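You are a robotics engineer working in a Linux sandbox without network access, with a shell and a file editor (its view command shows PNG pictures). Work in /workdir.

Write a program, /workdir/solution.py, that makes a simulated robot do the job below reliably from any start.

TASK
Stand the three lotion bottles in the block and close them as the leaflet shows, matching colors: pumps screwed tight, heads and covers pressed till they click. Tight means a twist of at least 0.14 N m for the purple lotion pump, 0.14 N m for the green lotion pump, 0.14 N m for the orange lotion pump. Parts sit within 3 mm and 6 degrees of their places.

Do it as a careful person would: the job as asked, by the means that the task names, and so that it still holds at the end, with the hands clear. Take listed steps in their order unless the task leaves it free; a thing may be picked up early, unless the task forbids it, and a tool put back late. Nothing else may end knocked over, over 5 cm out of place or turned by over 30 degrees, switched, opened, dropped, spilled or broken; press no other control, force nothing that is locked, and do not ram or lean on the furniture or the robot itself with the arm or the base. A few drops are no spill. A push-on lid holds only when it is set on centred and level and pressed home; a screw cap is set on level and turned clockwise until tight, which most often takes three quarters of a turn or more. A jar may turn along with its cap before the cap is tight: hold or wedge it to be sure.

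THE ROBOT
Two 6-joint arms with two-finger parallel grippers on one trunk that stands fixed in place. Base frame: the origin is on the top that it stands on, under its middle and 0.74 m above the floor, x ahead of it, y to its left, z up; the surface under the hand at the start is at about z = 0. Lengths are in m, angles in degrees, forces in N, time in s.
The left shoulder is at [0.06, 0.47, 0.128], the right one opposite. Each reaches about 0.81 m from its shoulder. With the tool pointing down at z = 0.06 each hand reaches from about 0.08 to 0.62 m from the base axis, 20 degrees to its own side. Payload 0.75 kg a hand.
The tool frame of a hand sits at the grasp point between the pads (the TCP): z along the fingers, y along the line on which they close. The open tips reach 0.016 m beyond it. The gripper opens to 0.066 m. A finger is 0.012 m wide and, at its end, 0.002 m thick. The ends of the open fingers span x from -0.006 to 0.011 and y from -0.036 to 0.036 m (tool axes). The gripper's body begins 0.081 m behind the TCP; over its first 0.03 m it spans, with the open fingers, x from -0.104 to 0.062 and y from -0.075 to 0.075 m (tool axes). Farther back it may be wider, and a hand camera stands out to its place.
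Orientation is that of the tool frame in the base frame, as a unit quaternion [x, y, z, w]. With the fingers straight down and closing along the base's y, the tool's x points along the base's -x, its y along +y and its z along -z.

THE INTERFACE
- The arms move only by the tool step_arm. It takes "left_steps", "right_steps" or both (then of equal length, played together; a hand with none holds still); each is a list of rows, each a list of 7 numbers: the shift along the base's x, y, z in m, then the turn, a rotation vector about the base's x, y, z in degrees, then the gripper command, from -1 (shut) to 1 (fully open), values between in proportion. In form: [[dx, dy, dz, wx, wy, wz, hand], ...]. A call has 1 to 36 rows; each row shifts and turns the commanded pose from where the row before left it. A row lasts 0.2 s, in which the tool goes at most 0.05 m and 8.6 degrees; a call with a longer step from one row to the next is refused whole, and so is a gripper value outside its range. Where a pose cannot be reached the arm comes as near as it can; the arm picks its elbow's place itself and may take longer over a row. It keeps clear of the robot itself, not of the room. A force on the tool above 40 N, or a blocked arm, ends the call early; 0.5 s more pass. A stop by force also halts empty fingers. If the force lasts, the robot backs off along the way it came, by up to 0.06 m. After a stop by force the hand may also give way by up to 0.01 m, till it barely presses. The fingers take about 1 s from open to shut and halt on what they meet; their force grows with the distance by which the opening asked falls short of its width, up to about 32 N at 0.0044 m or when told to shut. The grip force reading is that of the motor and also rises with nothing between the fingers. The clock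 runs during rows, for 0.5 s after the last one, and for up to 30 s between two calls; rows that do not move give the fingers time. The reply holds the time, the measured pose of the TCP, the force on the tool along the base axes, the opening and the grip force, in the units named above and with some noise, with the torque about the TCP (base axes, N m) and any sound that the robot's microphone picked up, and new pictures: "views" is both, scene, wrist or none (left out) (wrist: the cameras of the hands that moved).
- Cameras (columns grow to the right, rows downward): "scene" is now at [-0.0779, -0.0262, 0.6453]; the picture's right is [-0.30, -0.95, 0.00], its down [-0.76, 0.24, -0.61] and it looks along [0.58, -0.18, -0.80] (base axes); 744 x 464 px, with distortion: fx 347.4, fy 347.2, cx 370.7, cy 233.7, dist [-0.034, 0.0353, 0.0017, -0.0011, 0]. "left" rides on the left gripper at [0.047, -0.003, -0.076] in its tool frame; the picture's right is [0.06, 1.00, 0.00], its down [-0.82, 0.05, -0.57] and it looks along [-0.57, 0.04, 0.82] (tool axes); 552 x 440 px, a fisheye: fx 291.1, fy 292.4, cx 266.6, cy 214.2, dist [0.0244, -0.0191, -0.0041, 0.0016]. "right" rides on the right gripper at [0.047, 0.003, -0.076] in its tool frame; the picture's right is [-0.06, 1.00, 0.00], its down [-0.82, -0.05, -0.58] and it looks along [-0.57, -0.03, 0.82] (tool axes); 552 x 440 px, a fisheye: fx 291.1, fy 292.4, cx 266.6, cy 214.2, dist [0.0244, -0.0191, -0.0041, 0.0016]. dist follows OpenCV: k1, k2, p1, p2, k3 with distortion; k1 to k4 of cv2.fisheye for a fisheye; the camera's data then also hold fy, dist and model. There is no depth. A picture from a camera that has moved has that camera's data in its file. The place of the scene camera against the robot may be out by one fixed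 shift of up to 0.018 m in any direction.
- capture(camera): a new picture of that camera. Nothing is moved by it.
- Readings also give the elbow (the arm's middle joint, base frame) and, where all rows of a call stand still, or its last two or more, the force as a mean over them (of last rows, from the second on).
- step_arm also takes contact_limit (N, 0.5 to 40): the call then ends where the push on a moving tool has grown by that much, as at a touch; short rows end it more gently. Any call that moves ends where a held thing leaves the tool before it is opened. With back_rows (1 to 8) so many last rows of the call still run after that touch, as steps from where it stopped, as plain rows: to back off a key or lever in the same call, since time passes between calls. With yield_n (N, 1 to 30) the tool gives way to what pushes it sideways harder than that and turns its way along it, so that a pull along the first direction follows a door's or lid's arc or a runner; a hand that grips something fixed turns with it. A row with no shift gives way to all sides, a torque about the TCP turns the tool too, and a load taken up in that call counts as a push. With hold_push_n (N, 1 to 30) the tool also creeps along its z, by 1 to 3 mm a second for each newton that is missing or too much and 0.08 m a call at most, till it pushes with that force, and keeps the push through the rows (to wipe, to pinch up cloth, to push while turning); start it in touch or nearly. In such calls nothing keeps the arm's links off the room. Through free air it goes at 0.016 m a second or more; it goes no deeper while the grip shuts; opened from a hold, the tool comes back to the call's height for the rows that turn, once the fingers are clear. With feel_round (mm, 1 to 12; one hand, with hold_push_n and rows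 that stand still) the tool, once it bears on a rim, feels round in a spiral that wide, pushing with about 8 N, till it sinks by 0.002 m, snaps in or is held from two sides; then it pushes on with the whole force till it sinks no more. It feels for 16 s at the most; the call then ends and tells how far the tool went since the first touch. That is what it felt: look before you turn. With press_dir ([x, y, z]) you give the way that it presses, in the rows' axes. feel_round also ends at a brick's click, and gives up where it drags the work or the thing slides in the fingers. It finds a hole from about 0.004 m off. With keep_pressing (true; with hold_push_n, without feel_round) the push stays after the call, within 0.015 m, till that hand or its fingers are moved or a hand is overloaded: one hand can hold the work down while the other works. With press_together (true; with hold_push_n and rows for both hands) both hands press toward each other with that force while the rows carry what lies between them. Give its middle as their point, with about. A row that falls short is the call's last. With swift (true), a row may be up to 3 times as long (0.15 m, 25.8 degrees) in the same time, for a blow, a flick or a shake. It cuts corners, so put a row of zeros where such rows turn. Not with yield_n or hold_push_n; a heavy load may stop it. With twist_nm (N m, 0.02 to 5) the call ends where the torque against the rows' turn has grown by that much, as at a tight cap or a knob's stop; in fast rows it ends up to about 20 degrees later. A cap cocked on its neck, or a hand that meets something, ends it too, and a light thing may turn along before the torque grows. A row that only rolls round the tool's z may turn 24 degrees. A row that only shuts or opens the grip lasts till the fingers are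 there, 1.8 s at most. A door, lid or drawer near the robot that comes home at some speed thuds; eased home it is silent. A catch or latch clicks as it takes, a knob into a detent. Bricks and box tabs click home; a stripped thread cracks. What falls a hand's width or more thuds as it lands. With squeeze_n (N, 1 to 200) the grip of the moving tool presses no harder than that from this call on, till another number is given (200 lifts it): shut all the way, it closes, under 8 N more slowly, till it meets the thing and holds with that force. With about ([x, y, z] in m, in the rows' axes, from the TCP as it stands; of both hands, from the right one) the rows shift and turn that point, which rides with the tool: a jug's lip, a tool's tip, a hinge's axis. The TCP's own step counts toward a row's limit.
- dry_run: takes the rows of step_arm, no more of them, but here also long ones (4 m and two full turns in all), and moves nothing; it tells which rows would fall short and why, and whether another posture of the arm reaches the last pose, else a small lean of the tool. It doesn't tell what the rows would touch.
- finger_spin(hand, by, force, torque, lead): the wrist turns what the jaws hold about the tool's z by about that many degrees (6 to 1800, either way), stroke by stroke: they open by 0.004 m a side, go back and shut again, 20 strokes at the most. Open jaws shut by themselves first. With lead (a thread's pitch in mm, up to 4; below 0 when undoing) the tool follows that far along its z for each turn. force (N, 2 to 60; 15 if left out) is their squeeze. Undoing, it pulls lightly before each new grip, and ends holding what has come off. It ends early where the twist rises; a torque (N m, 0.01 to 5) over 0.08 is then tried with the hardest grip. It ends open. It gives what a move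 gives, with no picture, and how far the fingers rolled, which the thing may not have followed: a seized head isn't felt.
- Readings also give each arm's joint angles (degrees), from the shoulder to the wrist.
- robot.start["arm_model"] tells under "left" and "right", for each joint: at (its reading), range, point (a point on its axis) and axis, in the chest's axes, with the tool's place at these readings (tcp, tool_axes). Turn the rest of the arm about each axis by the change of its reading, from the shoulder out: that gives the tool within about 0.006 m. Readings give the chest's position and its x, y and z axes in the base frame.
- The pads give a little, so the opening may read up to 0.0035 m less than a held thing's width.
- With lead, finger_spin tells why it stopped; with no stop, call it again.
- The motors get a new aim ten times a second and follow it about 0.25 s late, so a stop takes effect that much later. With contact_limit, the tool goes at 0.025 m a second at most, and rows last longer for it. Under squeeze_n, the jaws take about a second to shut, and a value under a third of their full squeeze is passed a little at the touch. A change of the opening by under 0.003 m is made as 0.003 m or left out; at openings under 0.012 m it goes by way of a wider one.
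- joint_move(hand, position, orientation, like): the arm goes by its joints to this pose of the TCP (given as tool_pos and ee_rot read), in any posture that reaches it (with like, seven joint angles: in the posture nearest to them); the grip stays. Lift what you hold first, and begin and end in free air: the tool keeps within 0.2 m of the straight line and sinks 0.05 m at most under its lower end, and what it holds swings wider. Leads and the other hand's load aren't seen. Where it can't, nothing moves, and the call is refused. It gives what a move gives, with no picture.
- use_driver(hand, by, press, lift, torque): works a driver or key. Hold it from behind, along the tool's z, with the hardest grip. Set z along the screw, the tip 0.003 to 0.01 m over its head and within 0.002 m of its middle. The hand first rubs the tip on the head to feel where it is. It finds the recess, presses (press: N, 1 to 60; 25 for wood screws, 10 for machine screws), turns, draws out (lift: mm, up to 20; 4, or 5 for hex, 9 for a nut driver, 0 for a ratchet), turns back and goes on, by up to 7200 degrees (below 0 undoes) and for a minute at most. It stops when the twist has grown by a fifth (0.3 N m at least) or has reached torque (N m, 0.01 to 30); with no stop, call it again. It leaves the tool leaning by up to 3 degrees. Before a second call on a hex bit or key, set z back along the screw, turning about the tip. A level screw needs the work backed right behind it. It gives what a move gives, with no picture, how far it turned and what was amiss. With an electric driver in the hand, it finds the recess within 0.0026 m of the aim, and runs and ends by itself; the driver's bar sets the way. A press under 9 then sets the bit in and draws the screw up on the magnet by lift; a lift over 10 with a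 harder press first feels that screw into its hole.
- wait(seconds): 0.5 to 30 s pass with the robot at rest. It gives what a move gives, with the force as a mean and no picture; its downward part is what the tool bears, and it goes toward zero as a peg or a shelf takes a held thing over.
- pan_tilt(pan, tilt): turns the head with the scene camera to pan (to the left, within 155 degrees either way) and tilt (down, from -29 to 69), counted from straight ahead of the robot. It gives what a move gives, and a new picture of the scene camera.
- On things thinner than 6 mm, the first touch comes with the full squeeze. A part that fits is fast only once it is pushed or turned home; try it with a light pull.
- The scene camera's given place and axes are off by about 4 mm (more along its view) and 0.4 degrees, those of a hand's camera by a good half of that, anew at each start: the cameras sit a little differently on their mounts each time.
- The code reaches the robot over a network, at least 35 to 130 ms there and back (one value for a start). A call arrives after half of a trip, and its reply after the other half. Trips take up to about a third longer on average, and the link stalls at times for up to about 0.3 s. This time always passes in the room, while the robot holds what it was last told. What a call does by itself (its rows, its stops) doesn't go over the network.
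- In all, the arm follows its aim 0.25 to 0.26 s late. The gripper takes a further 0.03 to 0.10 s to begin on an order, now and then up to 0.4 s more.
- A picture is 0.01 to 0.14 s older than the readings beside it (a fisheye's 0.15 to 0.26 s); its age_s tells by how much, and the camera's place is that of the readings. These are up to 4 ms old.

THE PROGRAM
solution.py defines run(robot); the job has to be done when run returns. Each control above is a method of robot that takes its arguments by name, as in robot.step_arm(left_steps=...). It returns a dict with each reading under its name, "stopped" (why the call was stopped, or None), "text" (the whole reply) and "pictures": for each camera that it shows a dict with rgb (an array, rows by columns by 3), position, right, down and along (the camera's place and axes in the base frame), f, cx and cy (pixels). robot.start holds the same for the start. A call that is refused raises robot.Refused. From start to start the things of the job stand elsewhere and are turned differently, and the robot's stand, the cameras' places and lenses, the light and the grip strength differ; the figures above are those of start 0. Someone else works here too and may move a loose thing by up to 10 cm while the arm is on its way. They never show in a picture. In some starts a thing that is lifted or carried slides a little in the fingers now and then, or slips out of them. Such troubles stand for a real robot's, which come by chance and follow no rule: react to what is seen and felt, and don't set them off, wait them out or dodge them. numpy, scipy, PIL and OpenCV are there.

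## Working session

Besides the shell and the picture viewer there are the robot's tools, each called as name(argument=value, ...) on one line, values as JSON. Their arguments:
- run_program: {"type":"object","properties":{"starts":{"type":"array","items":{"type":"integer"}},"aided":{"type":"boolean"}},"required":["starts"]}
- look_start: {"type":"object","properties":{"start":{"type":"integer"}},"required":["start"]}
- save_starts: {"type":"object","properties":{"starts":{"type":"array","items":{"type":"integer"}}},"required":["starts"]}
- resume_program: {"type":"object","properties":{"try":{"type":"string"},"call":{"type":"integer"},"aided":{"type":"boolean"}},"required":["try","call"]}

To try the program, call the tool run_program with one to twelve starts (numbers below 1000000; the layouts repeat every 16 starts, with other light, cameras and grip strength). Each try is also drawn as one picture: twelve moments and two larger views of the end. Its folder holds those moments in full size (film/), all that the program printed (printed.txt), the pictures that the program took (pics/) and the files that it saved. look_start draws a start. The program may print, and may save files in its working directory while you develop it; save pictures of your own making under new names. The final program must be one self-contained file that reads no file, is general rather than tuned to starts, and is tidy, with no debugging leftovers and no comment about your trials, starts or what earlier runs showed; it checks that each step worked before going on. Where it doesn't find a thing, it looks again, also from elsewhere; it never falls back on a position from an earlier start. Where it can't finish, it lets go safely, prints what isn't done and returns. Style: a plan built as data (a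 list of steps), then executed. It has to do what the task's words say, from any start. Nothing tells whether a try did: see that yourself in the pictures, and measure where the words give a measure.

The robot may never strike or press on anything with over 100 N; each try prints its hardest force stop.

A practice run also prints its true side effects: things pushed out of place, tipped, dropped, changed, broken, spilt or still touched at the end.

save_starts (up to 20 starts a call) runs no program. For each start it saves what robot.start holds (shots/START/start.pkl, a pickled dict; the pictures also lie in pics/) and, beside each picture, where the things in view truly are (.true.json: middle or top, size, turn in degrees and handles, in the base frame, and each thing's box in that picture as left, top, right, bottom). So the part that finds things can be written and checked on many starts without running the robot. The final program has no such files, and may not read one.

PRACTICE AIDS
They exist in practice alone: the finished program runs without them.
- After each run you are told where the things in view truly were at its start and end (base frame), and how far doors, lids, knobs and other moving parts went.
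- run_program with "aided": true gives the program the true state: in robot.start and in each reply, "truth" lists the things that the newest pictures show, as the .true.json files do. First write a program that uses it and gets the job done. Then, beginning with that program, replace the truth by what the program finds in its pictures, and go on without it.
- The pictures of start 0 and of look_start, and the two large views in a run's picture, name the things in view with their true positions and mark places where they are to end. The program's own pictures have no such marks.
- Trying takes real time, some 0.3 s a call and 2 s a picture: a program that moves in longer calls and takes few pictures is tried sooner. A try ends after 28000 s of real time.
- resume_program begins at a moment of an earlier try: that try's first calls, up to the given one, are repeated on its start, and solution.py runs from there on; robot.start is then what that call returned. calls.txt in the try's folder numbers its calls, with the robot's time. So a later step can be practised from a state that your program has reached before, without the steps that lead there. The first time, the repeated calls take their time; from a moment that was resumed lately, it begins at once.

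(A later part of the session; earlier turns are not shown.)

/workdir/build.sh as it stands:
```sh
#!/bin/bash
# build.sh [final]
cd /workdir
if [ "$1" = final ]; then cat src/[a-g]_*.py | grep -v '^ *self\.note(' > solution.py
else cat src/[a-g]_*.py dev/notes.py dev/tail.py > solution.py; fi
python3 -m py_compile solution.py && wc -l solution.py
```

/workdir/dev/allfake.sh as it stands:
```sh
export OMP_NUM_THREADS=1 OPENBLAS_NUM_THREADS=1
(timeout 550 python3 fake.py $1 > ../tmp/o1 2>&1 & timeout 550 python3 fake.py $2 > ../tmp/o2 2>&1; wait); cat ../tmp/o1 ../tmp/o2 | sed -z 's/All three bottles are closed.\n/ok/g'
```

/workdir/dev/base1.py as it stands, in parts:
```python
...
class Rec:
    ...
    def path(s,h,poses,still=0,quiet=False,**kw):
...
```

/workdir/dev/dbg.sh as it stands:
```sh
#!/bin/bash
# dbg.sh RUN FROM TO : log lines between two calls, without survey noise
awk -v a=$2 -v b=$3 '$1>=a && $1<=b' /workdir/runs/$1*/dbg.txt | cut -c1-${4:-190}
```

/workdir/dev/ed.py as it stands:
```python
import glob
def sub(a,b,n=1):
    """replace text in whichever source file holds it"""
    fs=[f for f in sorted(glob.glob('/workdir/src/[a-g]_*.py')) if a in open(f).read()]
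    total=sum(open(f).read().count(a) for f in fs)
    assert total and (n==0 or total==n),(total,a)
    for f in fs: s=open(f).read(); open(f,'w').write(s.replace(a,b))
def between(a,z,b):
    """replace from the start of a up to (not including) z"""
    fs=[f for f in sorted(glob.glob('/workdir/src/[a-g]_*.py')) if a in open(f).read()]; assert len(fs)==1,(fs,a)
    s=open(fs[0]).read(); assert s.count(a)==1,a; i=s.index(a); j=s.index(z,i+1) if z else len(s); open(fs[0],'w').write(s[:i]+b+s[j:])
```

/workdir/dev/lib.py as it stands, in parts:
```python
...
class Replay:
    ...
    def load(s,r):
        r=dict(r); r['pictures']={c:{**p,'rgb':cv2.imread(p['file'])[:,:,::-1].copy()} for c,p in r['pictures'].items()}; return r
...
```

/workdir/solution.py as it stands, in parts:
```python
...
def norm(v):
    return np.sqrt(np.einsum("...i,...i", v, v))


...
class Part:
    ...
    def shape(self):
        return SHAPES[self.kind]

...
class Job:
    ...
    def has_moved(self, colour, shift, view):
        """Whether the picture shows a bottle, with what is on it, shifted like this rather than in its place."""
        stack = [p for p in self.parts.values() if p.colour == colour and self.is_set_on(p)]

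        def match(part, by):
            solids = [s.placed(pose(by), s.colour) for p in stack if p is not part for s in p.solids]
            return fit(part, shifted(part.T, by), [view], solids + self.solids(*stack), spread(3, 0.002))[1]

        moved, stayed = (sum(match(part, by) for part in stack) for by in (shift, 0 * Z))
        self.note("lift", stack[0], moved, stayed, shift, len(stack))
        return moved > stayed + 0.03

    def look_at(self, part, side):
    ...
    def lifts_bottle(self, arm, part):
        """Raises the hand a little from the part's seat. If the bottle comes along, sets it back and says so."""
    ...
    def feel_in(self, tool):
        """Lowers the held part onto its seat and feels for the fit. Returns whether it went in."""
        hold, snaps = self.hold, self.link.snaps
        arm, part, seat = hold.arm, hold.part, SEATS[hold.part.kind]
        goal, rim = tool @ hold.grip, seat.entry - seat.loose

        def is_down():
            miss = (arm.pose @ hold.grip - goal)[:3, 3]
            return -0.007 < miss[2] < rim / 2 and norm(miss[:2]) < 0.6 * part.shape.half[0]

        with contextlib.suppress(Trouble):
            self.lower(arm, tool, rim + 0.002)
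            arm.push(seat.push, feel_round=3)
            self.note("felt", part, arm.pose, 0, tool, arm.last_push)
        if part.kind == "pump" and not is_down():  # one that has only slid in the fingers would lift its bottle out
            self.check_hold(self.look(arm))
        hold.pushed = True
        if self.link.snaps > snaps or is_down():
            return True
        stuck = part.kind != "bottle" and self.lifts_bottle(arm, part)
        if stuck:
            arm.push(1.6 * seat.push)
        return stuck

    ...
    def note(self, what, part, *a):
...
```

```bash
cd /workdir; for r in 155 144 157; do echo "== $r"; grep -h -E "FORCED| lift .* w[0-3]|felt (green|.* pump)|trouble|hold green pump" runs/054_start$r/dbg.txt | sed -E 's/ F \[.*heard/ heard/; s/ bottle//' | cut -c1-150; done; grep -h " lift .* w[45]" runs/054*/dbg.txt | awk '{printf "%.2f ", $6-$8}'
```

```text
== 155
49    trouble in survey : the right camera's pictures do not agree
79    trouble in travel : the right arm has no free way
118 hold green pump q0.38 tool axes [-0.1 0.1 -0.1][-0.0 -0.1 0.2] w29.3
120 hold green pump q0.60 tool axes [-0.6 -0.0 0.3][-0.0 -0.4 0.0] w29.3
200 t623 felt green 0 [1.1 1.2 -1.8][0.2 0.6 -0.1] heard None | None
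FORCED not down
220 t669 felt purple pump 0 [0.6 0.6 0.4][-0.2 0.3 0.2] heard None | stopped in row 10 (left hand): it sank and bears again, or is held from two sides
222 lift purple risen 0.29 stayed 0.14 hand [0.6 -0.5 14.0] n 1 w29
226 t680 felt purple pump 1 [0.3 0.5 0.2][-0.5 0.6 0.5] heard None | None
FORCED not down
303 t860 felt orange pump 0 [1.6 0.1 -0.3][2.9 -1.5 0.1] heard None | None
305 lift orange risen 0.42 stayed 0.27 hand [0.2 -1.1 12.7] n 1 w28
309 t870 felt orange pump 1 [2.1 0.1 -0.2][3.1 -1.3 0.0] heard None | None
421 hold green pump q0.76 tool axes [-0.1 0.2 0.2][-0.3 0.2 0.3] w29.3
423 hold green pump q0.64 tool axes [0.0 -0.0 -0.4][0.0 0.5 -0.0] w29.3
FORCED misaim
426    trouble in settle : the right hand could not be brought into place
427 hold green pump q0.13 tool axes [0.2 0.1 0.0][-0.1 0.1 0.1] w28.5
427 hold green pump q0.47 tool axes [-5.1 0.2 -5.4][-0.3 13.9 0.4] w28.5
430 lift green risen 0.00 stayed 0.00 hand [0.8 -1.3 15.4] n 1 w28
431    trouble in carry_to : the green pump sits badly in the fingers
431    trouble in execute : the green pump sits badly in the fingers
432 hold green pump q0.32 tool axes [0.5 0.0 0.1][0.0 -0.2 -0.0] w28.5
432 hold green pump q0.60 tool axes [-0.6 -0.2 -1.1][0.1 -13.4 -0.2] w28.5
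454    trouble in travel : the left arm has no free way
484    ERROR trouble in survey : Traceback (most recent call last):
== 144
68 t211 felt green 0 [1.2 -1.7 -0.5][-0.7 -0.4 0.1] heard None | stopped in row 10 (left hand): it sank and bears again, or is held from two sides; th
FORCED not down
161 t451 felt orange pump 0 [-2.1 2.5 0.5][-0.5 -0.3 -0.5] heard None | None
163 lift orange risen 0.65 stayed 0.62 hand [-0.7 -0.8 13.1] n 1 w29
178 t496 felt orange pump 0 [-0.5 -1.5 -0.1][1.0 -0.7 -0.5] heard None | None
242 hold green pump q1.01 tool axes [-0.4 0.0 -0.6][-0.0 0.0 -0.1] w29.3
244 hold green pump q0.76 tool axes [0.3 0.1 -0.3][-0.1 0.2 -0.1] w29.3
FORCED misaim
247    trouble in settle : the right hand could not be brought into place
248 hold green pump q0.16 tool axes [0.1 -0.0 0.1][0.1 -0.1 0.1] w29.0
252 lift green risen 0.49 stayed 0.63 hand [0.1 2.6 13.8] n 1 w29
255 hold green pump q0.24 tool axes [0.1 -0.1 -0.0][0.1 0.1 0.2] w29.0
265 t697 felt green pump 0 [-0.3 2.0 3.8][1.9 -0.8 1.4] heard None | None
275    trouble in execute : the fingers did not close on the green pump as they should
FORCED not down
361 t952 felt purple pump 0 [0.6 -1.7 1.2][-0.1 0.7 0.2] heard None | stopped in row 10 (left hand): it sank and bears again, or is held from two side
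364 lift purple risen 0.83 stayed 0.87 hand [-0.3 0.7 12.3] n 1 w29
376 t994 felt purple pump 0 [0.3 -1.8 1.3][-1.4 -0.7 0.4] heard None | None
439 hold green pump q0.77 tool axes [-0.8 -0.0 0.5][0.0 0.3 0.6] w29.3
441 hold green pump q0.70 tool axes [0.2 -0.0 0.2][0.0 -0.1 0.0] w29.3
460 hold green pump q0.89 tool axes [-0.3 0.1 -0.7][0.2 0.9 0.2] w29.0
463 hold green pump q0.71 tool axes [0.1 0.2 -0.4][0.1 0.4 0.1] w29.0
476 t1228 felt green pump 0 [0.5 -2.2 1.5][0.4 0.4 -1.2] heard None | None
FORCED misaim
587 t1488 felt green head 0 [-3.8 -6.3 0.8][-0.5 0.6 0.2] heard None | None
592 lift green risen 0.62 stayed 0.43 hand [-0.8 -0.1 10.0] n 2 w16
FORCED misaim
641 t1616 felt green cover 0 [-2.3 1.1 -0.7][1.5 -0.8 -0.2] heard None | None
767    ERROR trouble in survey : Traceback (most recent call last):
== 157
127 t411 felt green 0 [0.5 -0.1 -1.3][-0.1 -0.0 -0.5] heard None | None
138 hold green pump q0.72 tool axes [-1.0 0.2 -0.5][-0.1 0.5 -0.1] w29.1
140 hold green pump q0.61 tool axes [0.3 0.0 0.0][-0.0 0.3 -0.0] w29.1
FORCED misaim
142    trouble in move : the left arm was stopped: stopped in row 12 (left hand): the held thing left the tool; the commanded pose is now the measured
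143    trouble in execute : the green pump is not in the fingers
FORCED not down
209 t630 felt orange pump 0 [-0.0 1.1 0.6][0.3 -0.6 -0.1] heard None | stopped in row 10 (right hand): it sank and bears again, or is held from two si
213 lift orange risen 0.40 stayed 0.25 hand [0.8 1.1 20.7] n 1 w29
217 t644 felt orange pump 1 [0.2 2.6 0.9][0.8 -0.9 -0.3] heard None | None
274    trouble in execute : the purple pump is not where it should be
323    ERROR trouble in survey : Traceback (most recent call last):
-0.53 -0.55 -0.48 -0.50 -0.41 -0.42 -0.63 -0.63 -0.63 -0.46 -0.51 -0.49 -0.31 -0.35 -0.78 -0.56 -0.75 -0.72 -0.67 -0.72 -0.77 -0.68 -0.46 -0.48 -0.62 -0.73 -0.43 -0.41 
```

```bash
cd /workdir; ./build.sh final; python3 - <<'EOF'
import pickle
for run, calls in (("155", [(222,"purple"),(305,"orange"),(430,"green")]), ("144", [(163,"orange"),(252,"green"),(364,"purple"),(592,"green")]), ("157", [(213,"orange")])):
    log = pickle.load(open(f"runs/054_start{run}/log.pkl", "rb"))
    for c, col in calls:
        print(run, c, [(t["name"].split()[-1], t["centre"], t.get("tilt")) for t in log[c][2].get("truth", []) if t["name"].startswith(col) and t["centre"][2] > .05])
EOF
sh dev/dbg.sh 054_start157 255 276 170 | grep -v "   move"; sh dev/dbg.sh 054_start155 1 50 170 | grep -E "look|trouble" | tail -11
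```

```text
2168 solution.py
155 222 [('bottle', [0.374, 0.162, 0.077], 0), ('pump', [0.374, 0.162, 0.1], 0)]
155 305 [('bottle', [0.383, -0.008, 0.076], 1), ('pump', [0.383, -0.008, 0.099], 1)]
155 430 [('bottle', [0.378, 0.078, 0.063], 0), ('pump', [0.392, 0.082, 0.169], 4)]
144 163 [('bottle', [0.353, -0.094, 0.077], 1), ('pump', [0.353, -0.094, 0.1], 1)]
144 252 [('bottle', [0.354, -0.01, 0.063], 0), ('pump', [0.374, -0.01, 0.166], 12)]
144 364 [('bottle', [0.354, 0.075, 0.076], 1), ('pump', [0.354, 0.075, 0.098], 1)]
144 592 [('bottle', [0.354, -0.012, 0.074], 4), ('pump', [0.354, -0.013, 0.092], 4), ('head', [0.355, -0.017, 0.143], 6)]
157 213 [('bottle', [0.327, -0.008, 0.084], 1), ('pump', [0.327, -0.007, 0.107], 1)]
255    look 1 bl 143/146 bo 53/54 ra 26/29 stray [-0.1 0.1 -0.0][0.0 0.0 -0.0]
255 lift orange bottle risen 0.80 stayed 1.23 hand [0.4 0.2 15.3] n 2 w46
257 strokeplan right lean 0 count 33
258    travel right [329.5 -6.3 153.5] [-1.8 -0.1 3.2][0.2 0.2 -0.2]
259    look 1 bl 165/173 bo 24/25 ra 36/37 stray [-0.0 0.1 -0.1][0.0 -0.0 -0.0]
259 refit orange pump q0.50 [-0.5 -0.4 0.2][-0.0 0.0 0.1]
260    settle 0 [0.8 -0.0 2.2][-0.1 -0.1 -0.1]
263    settle 2 [-0.4 -0.3 -0.1][-0.1 0.2 -0.1]
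265 t759 stroke orange pump 8 [-0.1 0.5 -1.2][0.3 -0.2 -0.2] F [-1.1, -0.8, 1.0] T [-0.02, 0.0, -0.16] heard None | stopped in row 3 (right hand): the torque grew by the 
268    settle 1 [-0.2 0.2 1.0][0.2 -0.1 0.0]
269    look 1 bl 105/111 bo 22/22 ra 30/31 stray [0.0 -0.2 0.1][-0.0 0.0 -0.0]
269 lift orange bottle risen 0.71 stayed 1.12 hand [-0.2 0.2 14.0] n 2 w46
271 t768 ===== place purple pump
271 route purple pump right lean -46 w30 o48 c0.17  -> seat
273    travel right [217.1 -215.7 59.6] [-0.6 1.3 0.7][-0.3 -0.2 0.2]
274    look 1 bo 26/26 ra 14/23 stray [0.0 -0.0 0.1][-0.0 -0.0 -0.0]
274 refit purple pump q0.02 [-0.3 -0.2 0.0][0.0 0.0 0.0]
274    trouble in execute : the purple pump is not where it should be
276    travel right [300.0 -420.0 250.0] [2.4 -1.6 -2.7][-0.3 0.3 -0.5]
29    look 1 bl 111/204 bo 26/29 ra 44/60 stray [0.0 0.0 0.0][-0.0 0.0 0.0]
31    look 0 bl 83/212 bo 14/54 ra 40/84 stray [-0.0 0.0 0.0][-0.0 -0.0 -0.0]
33    look 1 bl 48/63 bo 25/44 ra 73/108 stray [-0.0 0.0 0.1][0.0 -0.0 0.0]
35    look 1 bl 6/9 bo 17/24 ra 43/70 stray [-0.1 0.0 0.0][0.0 0.0 0.0]
37    look 1 bl 117/165 bo 36/110 ra 57/93 stray [-0.1 -0.1 0.1][0.0 -0.0 0.0]
39    look 1 bl 34/58 bo 14/24 ra 27/56 stray [-0.0 -0.3 -0.1][-0.0 -0.0 0.0]
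41    look 1 bl 7/7 bo 44/77 ra 47/55 stray [-0.2 -0.1 0.0][-0.0 0.0 0.0]
43    look 1 bl 106/202 bo 88/125 ra 75/103 stray [-0.2 -0.1 -0.1][-0.0 0.0 0.1]
45    look 1 bl 100/127 bo 67/74 ra 49/87 stray [0.2 0.1 -0.0][0.0 -0.0 -0.0]
47    look 1 bl 63/72 bo 70/74 ra 67/89 stray [-0.1 0.1 -0.0][0.0 -0.0 0.0]
49    trouble in survey : the right camera's pictures do not agree
```

```bash
cd /workdir && python3 - <<'EOF'
import sys; sys.path.insert(0,'dev')
from ed import *
sub("        return moved > stayed + 0.03\n", "        return moved > 0.93 * stayed\n")
sub('''        def is_down():
            miss = (arm.pose @ hold.grip - goal)[:3, 3]
            return -0.007 < miss[2] < rim / 2 and norm(miss[:2]) < 0.6 * part.shape.half[0]
''', '''        def miss():
            return (arm.pose @ hold.grip - goal)[:3, 3]

        def is_down():
            return -0.007 < miss()[2] < rim / 2 and norm(miss()[:2]) < 0.6 * part.shape.half[0]
''')
sub('''        stuck = part.kind != "bottle" and self.lifts_bottle(arm, part)
''', '''        stuck = part.kind != "bottle" and miss()[2] < rim + 0.006 and self.lifts_bottle(arm, part)
''')
sub('''        if part.kind == "pump" and not is_down():  # one that has only slid in the fingers would lift its bottle out
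''', '''        if part.kind == "pump" and not is_down():  # it may only have slid in the fingers
''')
EOF
./build.sh && (cd dev && timeout 100 bash allfake.sh "0" "11"); ./build.sh final; python3 dev/lint.py; awk 'length>120' solution.py; grep -c "note(" solution.py; cp solution.py tmp/final_055.py; rm -rf tmp/src_055; cp -r src tmp/src_055; sed -n '/    def lifts_bottle/,/    def set_on/p' solution.py
```

```text
2272 solution.py
0 ok   cpu 28 t 798 calls 339 legs 14 [] max cost 0.62
11 ok   cpu 18 t 843 calls 371 legs 14 [' set_aside green pump'] max cost 0.61
2170 solution.py
unused local search_fixture score
unused local label_sign part
blank runs 0
0
    def lifts_bottle(self, arm, part):
        """Raises the hand a little from the part's seat. If the bottle comes along, sets it back and says so."""
        start = arm.pose
        arm.move(shifted(start, 0.013 * Z), 0.004)
        arm.settle(shifted(start, 0.013 * Z), 0.003, 0.004, 4)
        if not self.has_moved(part.colour, (arm.pose - start)[:3, 3], self.look(arm)):
            return False
        arm.move(shifted(start, -0.004 * Z), 0.003, may_stop=True)
        return True

    def feel_in(self, tool):
        """Lowers the held part onto its seat and feels for the fit. Returns whether it went in."""
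        hold, snaps = self.hold, self.link.snaps
        arm, part, seat = hold.arm, hold.part, SEATS[hold.part.kind]
        goal, rim = tool @ hold.grip, seat.entry - seat.loose

        def miss():
            return (arm.pose @ hold.grip - goal)[:3, 3]

        def is_down():
            return -0.007 < miss()[2] < rim / 2 and norm(miss()[:2]) < 0.6 * part.shape.half[0]

        with contextlib.suppress(Trouble):
            self.lower(arm, tool, rim + 0.002)
            arm.push(seat.push, feel_round=3)
        if part.kind == "pump" and not is_down():  # it may only have slid in the fingers
            self.check_hold(self.look(arm))
        hold.pushed = True
        if self.link.snaps > snaps or is_down():
            return True
        stuck = part.kind != "bottle" and miss()[2] < rim + 0.006 and self.lifts_bottle(arm, part)
        if stuck:
            arm.push(1.6 * seat.push)
        return stuck

    def set_on(self, site):
```

run_program(starts=[180,185])

```text
start 180: the program ran to its end; ended at 1562 s after 619 calls; force stops 0; side effects: none; picture: runs/055_start180/film.png
truly, at the start (base frame, m): capping block middle [0.346, 0.09, 0.027], turned -90.0 degrees; purple lotion bottle middle [0.339, 0.285, 0.053], turned 150.0 degrees; green lotion bottle middle [0.221, 0.243, 0.053], turned -113.0 degrees; orange lotion bottle middle [0.451, 0.047, 0.053], turned -35.0 degrees; purple lotion pump middle [0.153, -0.118, 0.016], turned -34.0 degrees; purple pump head middle [0.224, 0.113, 0.019], turned 29.0 degrees; purple pump cover middle [0.392, -0.219, 0.027], turned -109.0 degrees; green lotion pump middle [0.45, -0.068, 0.025], turned -167.0 degrees; green pump head middle [0.189, 0.321, 0.019], turned -80.0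 degrees; green pump cover middle [0.519, -0.186, 0.015], turned -92.0 degrees; orange lotion pump middle [0.438, 0.169, 0.025], turned -112.0 degrees; orange pump head middle [0.273, -0.05, 0.019], turned 84.0 degrees; orange pump cover middle [0.215, -0.197, 0.028], turned -76.0 degrees; pump rack middle [0.336, -0.11, 0.043], turned -90.0 degrees; white prep board middle [0.326, 0.09, 0.005], turned -90.0 degrees; guest towel middle [0.296, -0.403, 0.019], its own corners [[0.24, -0.294, 0.003], [0.224, -0.432, 0.019], [0.186, -0.512, 0.007], [0.314, -0.306, 0.05]], 33% lying open
truly, at the end (base frame, m): capping block middle [0.347, 0.09, 0.027], turned -90.0 degrees; purple lotion bottle middle [0.355, 0.174, 0.063], turned -90.0 degrees; green lotion bottle middle [0.355, 0.089, 0.063], turned -90.0 degrees; orange lotion bottle middle [0.355, 0.005, 0.063], turned -90.0 degrees; purple lotion pump middle [0.355, 0.174, 0.081], turned 34.0 degrees; purple pump cover middle [0.355, 0.174, 0.127], turned -62.0 degrees; green lotion pump middle [0.355, 0.089, 0.081], turned 20.0 degrees; green pump cover middle [0.356, 0.089, 0.127], turned -106.0 degrees; orange lotion pump middle [0.355, 0.005, 0.081], turned -26.0 degrees; orange pump cover middle [0.355, 0.005, 0.127], turned -76.0 degrees; guest towel middle [0.296, -0.403, 0.019], its own corners [[0.24, -0.294, 0.003], [0.224, -0.432, 0.019], [0.186, -0.512, 0.007], [0.314, -0.306, 0.05]], 33% lying open; pump rack middle [0.337, -0.11, 0.043], turned -90.0 degrees; white prep board middle [0.326, 0.09, 0.005], turned -90.0 degrees
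All three bottles are closed.

start 185: the program ran to its end; ended at 1527 s after 595 calls; force stops 0; side effects: none; picture: runs/055_start185/film.png
truly, at the start (base frame, m): capping block middle [0.399, 0.117, 0.027], turned 99.0 degrees; purple lotion bottle middle [0.336, 0.305, 0.053], turned -90.0 degrees; green lotion bottle middle [0.171, 0.203, 0.053], turned -86.0 degrees; orange lotion bottle middle [0.421, 0.305, 0.053], turned -90.0 degrees; purple lotion pump middle [0.161, -0.17, 0.016], turned -13.0 degrees; purple pump head middle [0.272, 0.01, 0.019], turned 150.0 degrees; purple pump cover middle [0.52, -0.191, 0.015], turned 81.0 degrees; green lotion pump middle [0.357, -0.061, 0.025], turned 111.0 degrees; green pump head middle [0.149, 0.262, 0.009], turned 94.0 degrees; green pump cover middle [0.377, -0.211, 0.027], turned -49.0 degrees; orange lotion pump middle [0.336, -0.11, 0.066], turned -90.0 degrees; orange pump head middle [0.251, 0.069, 0.019], turned 86.0 degrees; orange pump cover middle [0.18, -0.239, 0.028], turned -137.0 degrees; pump rack middle [0.336, -0.11, 0.043], turned -90.0 degrees; white prep board middle [0.326, 0.09, 0.005], turned -90.0 degrees; guest towel middle [0.296, -0.403, 0.019], its own corners [[0.24, -0.293, 0.003], [0.224, -0.432, 0.019], [0.186, -0.512, 0.007], [0.315, -0.306, 0.05]], 33% lying open
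truly, at the end (base frame, m): capping block middle [0.399, 0.117, 0.027], turned 99.0 degrees; purple lotion bottle middle [0.406, 0.032, 0.063], turned 99.0 degrees; green lotion bottle middle [0.391, 0.115, 0.063], turned 99.0 degrees; orange lotion bottle middle [0.378, 0.199, 0.063], turned 99.0 degrees; purple lotion pump middle [0.406, 0.032, 0.081], turned 42.0 degrees; purple pump cover middle [0.406, 0.032, 0.127], turned -148.0 degrees; green lotion pump middle [0.391, 0.115, 0.081], turned -170.0 degrees; green pump cover middle [0.392, 0.115, 0.127], turned -135.0 degrees; orange lotion pump middle [0.378, 0.199, 0.081], turned -20.0 degrees; orange pump cover middle [0.379, 0.199, 0.127], turned -103.0 degrees; guest towel middle [0.296, -0.403, 0.019], its own corners [[0.24, -0.293, 0.003], [0.224, -0.432, 0.019], [0.186, -0.512, 0.007], [0.315, -0.306, 0.05]], 33% lying open; pump rack middle [0.336, -0.11, 0.043], turned -90.0 degrees; white prep board middle [0.326, 0.09, 0.005], turned -90.0 degrees
All three bottles are closed.
```

```bash
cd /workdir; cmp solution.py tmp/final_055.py
```

```text
(no output)
```

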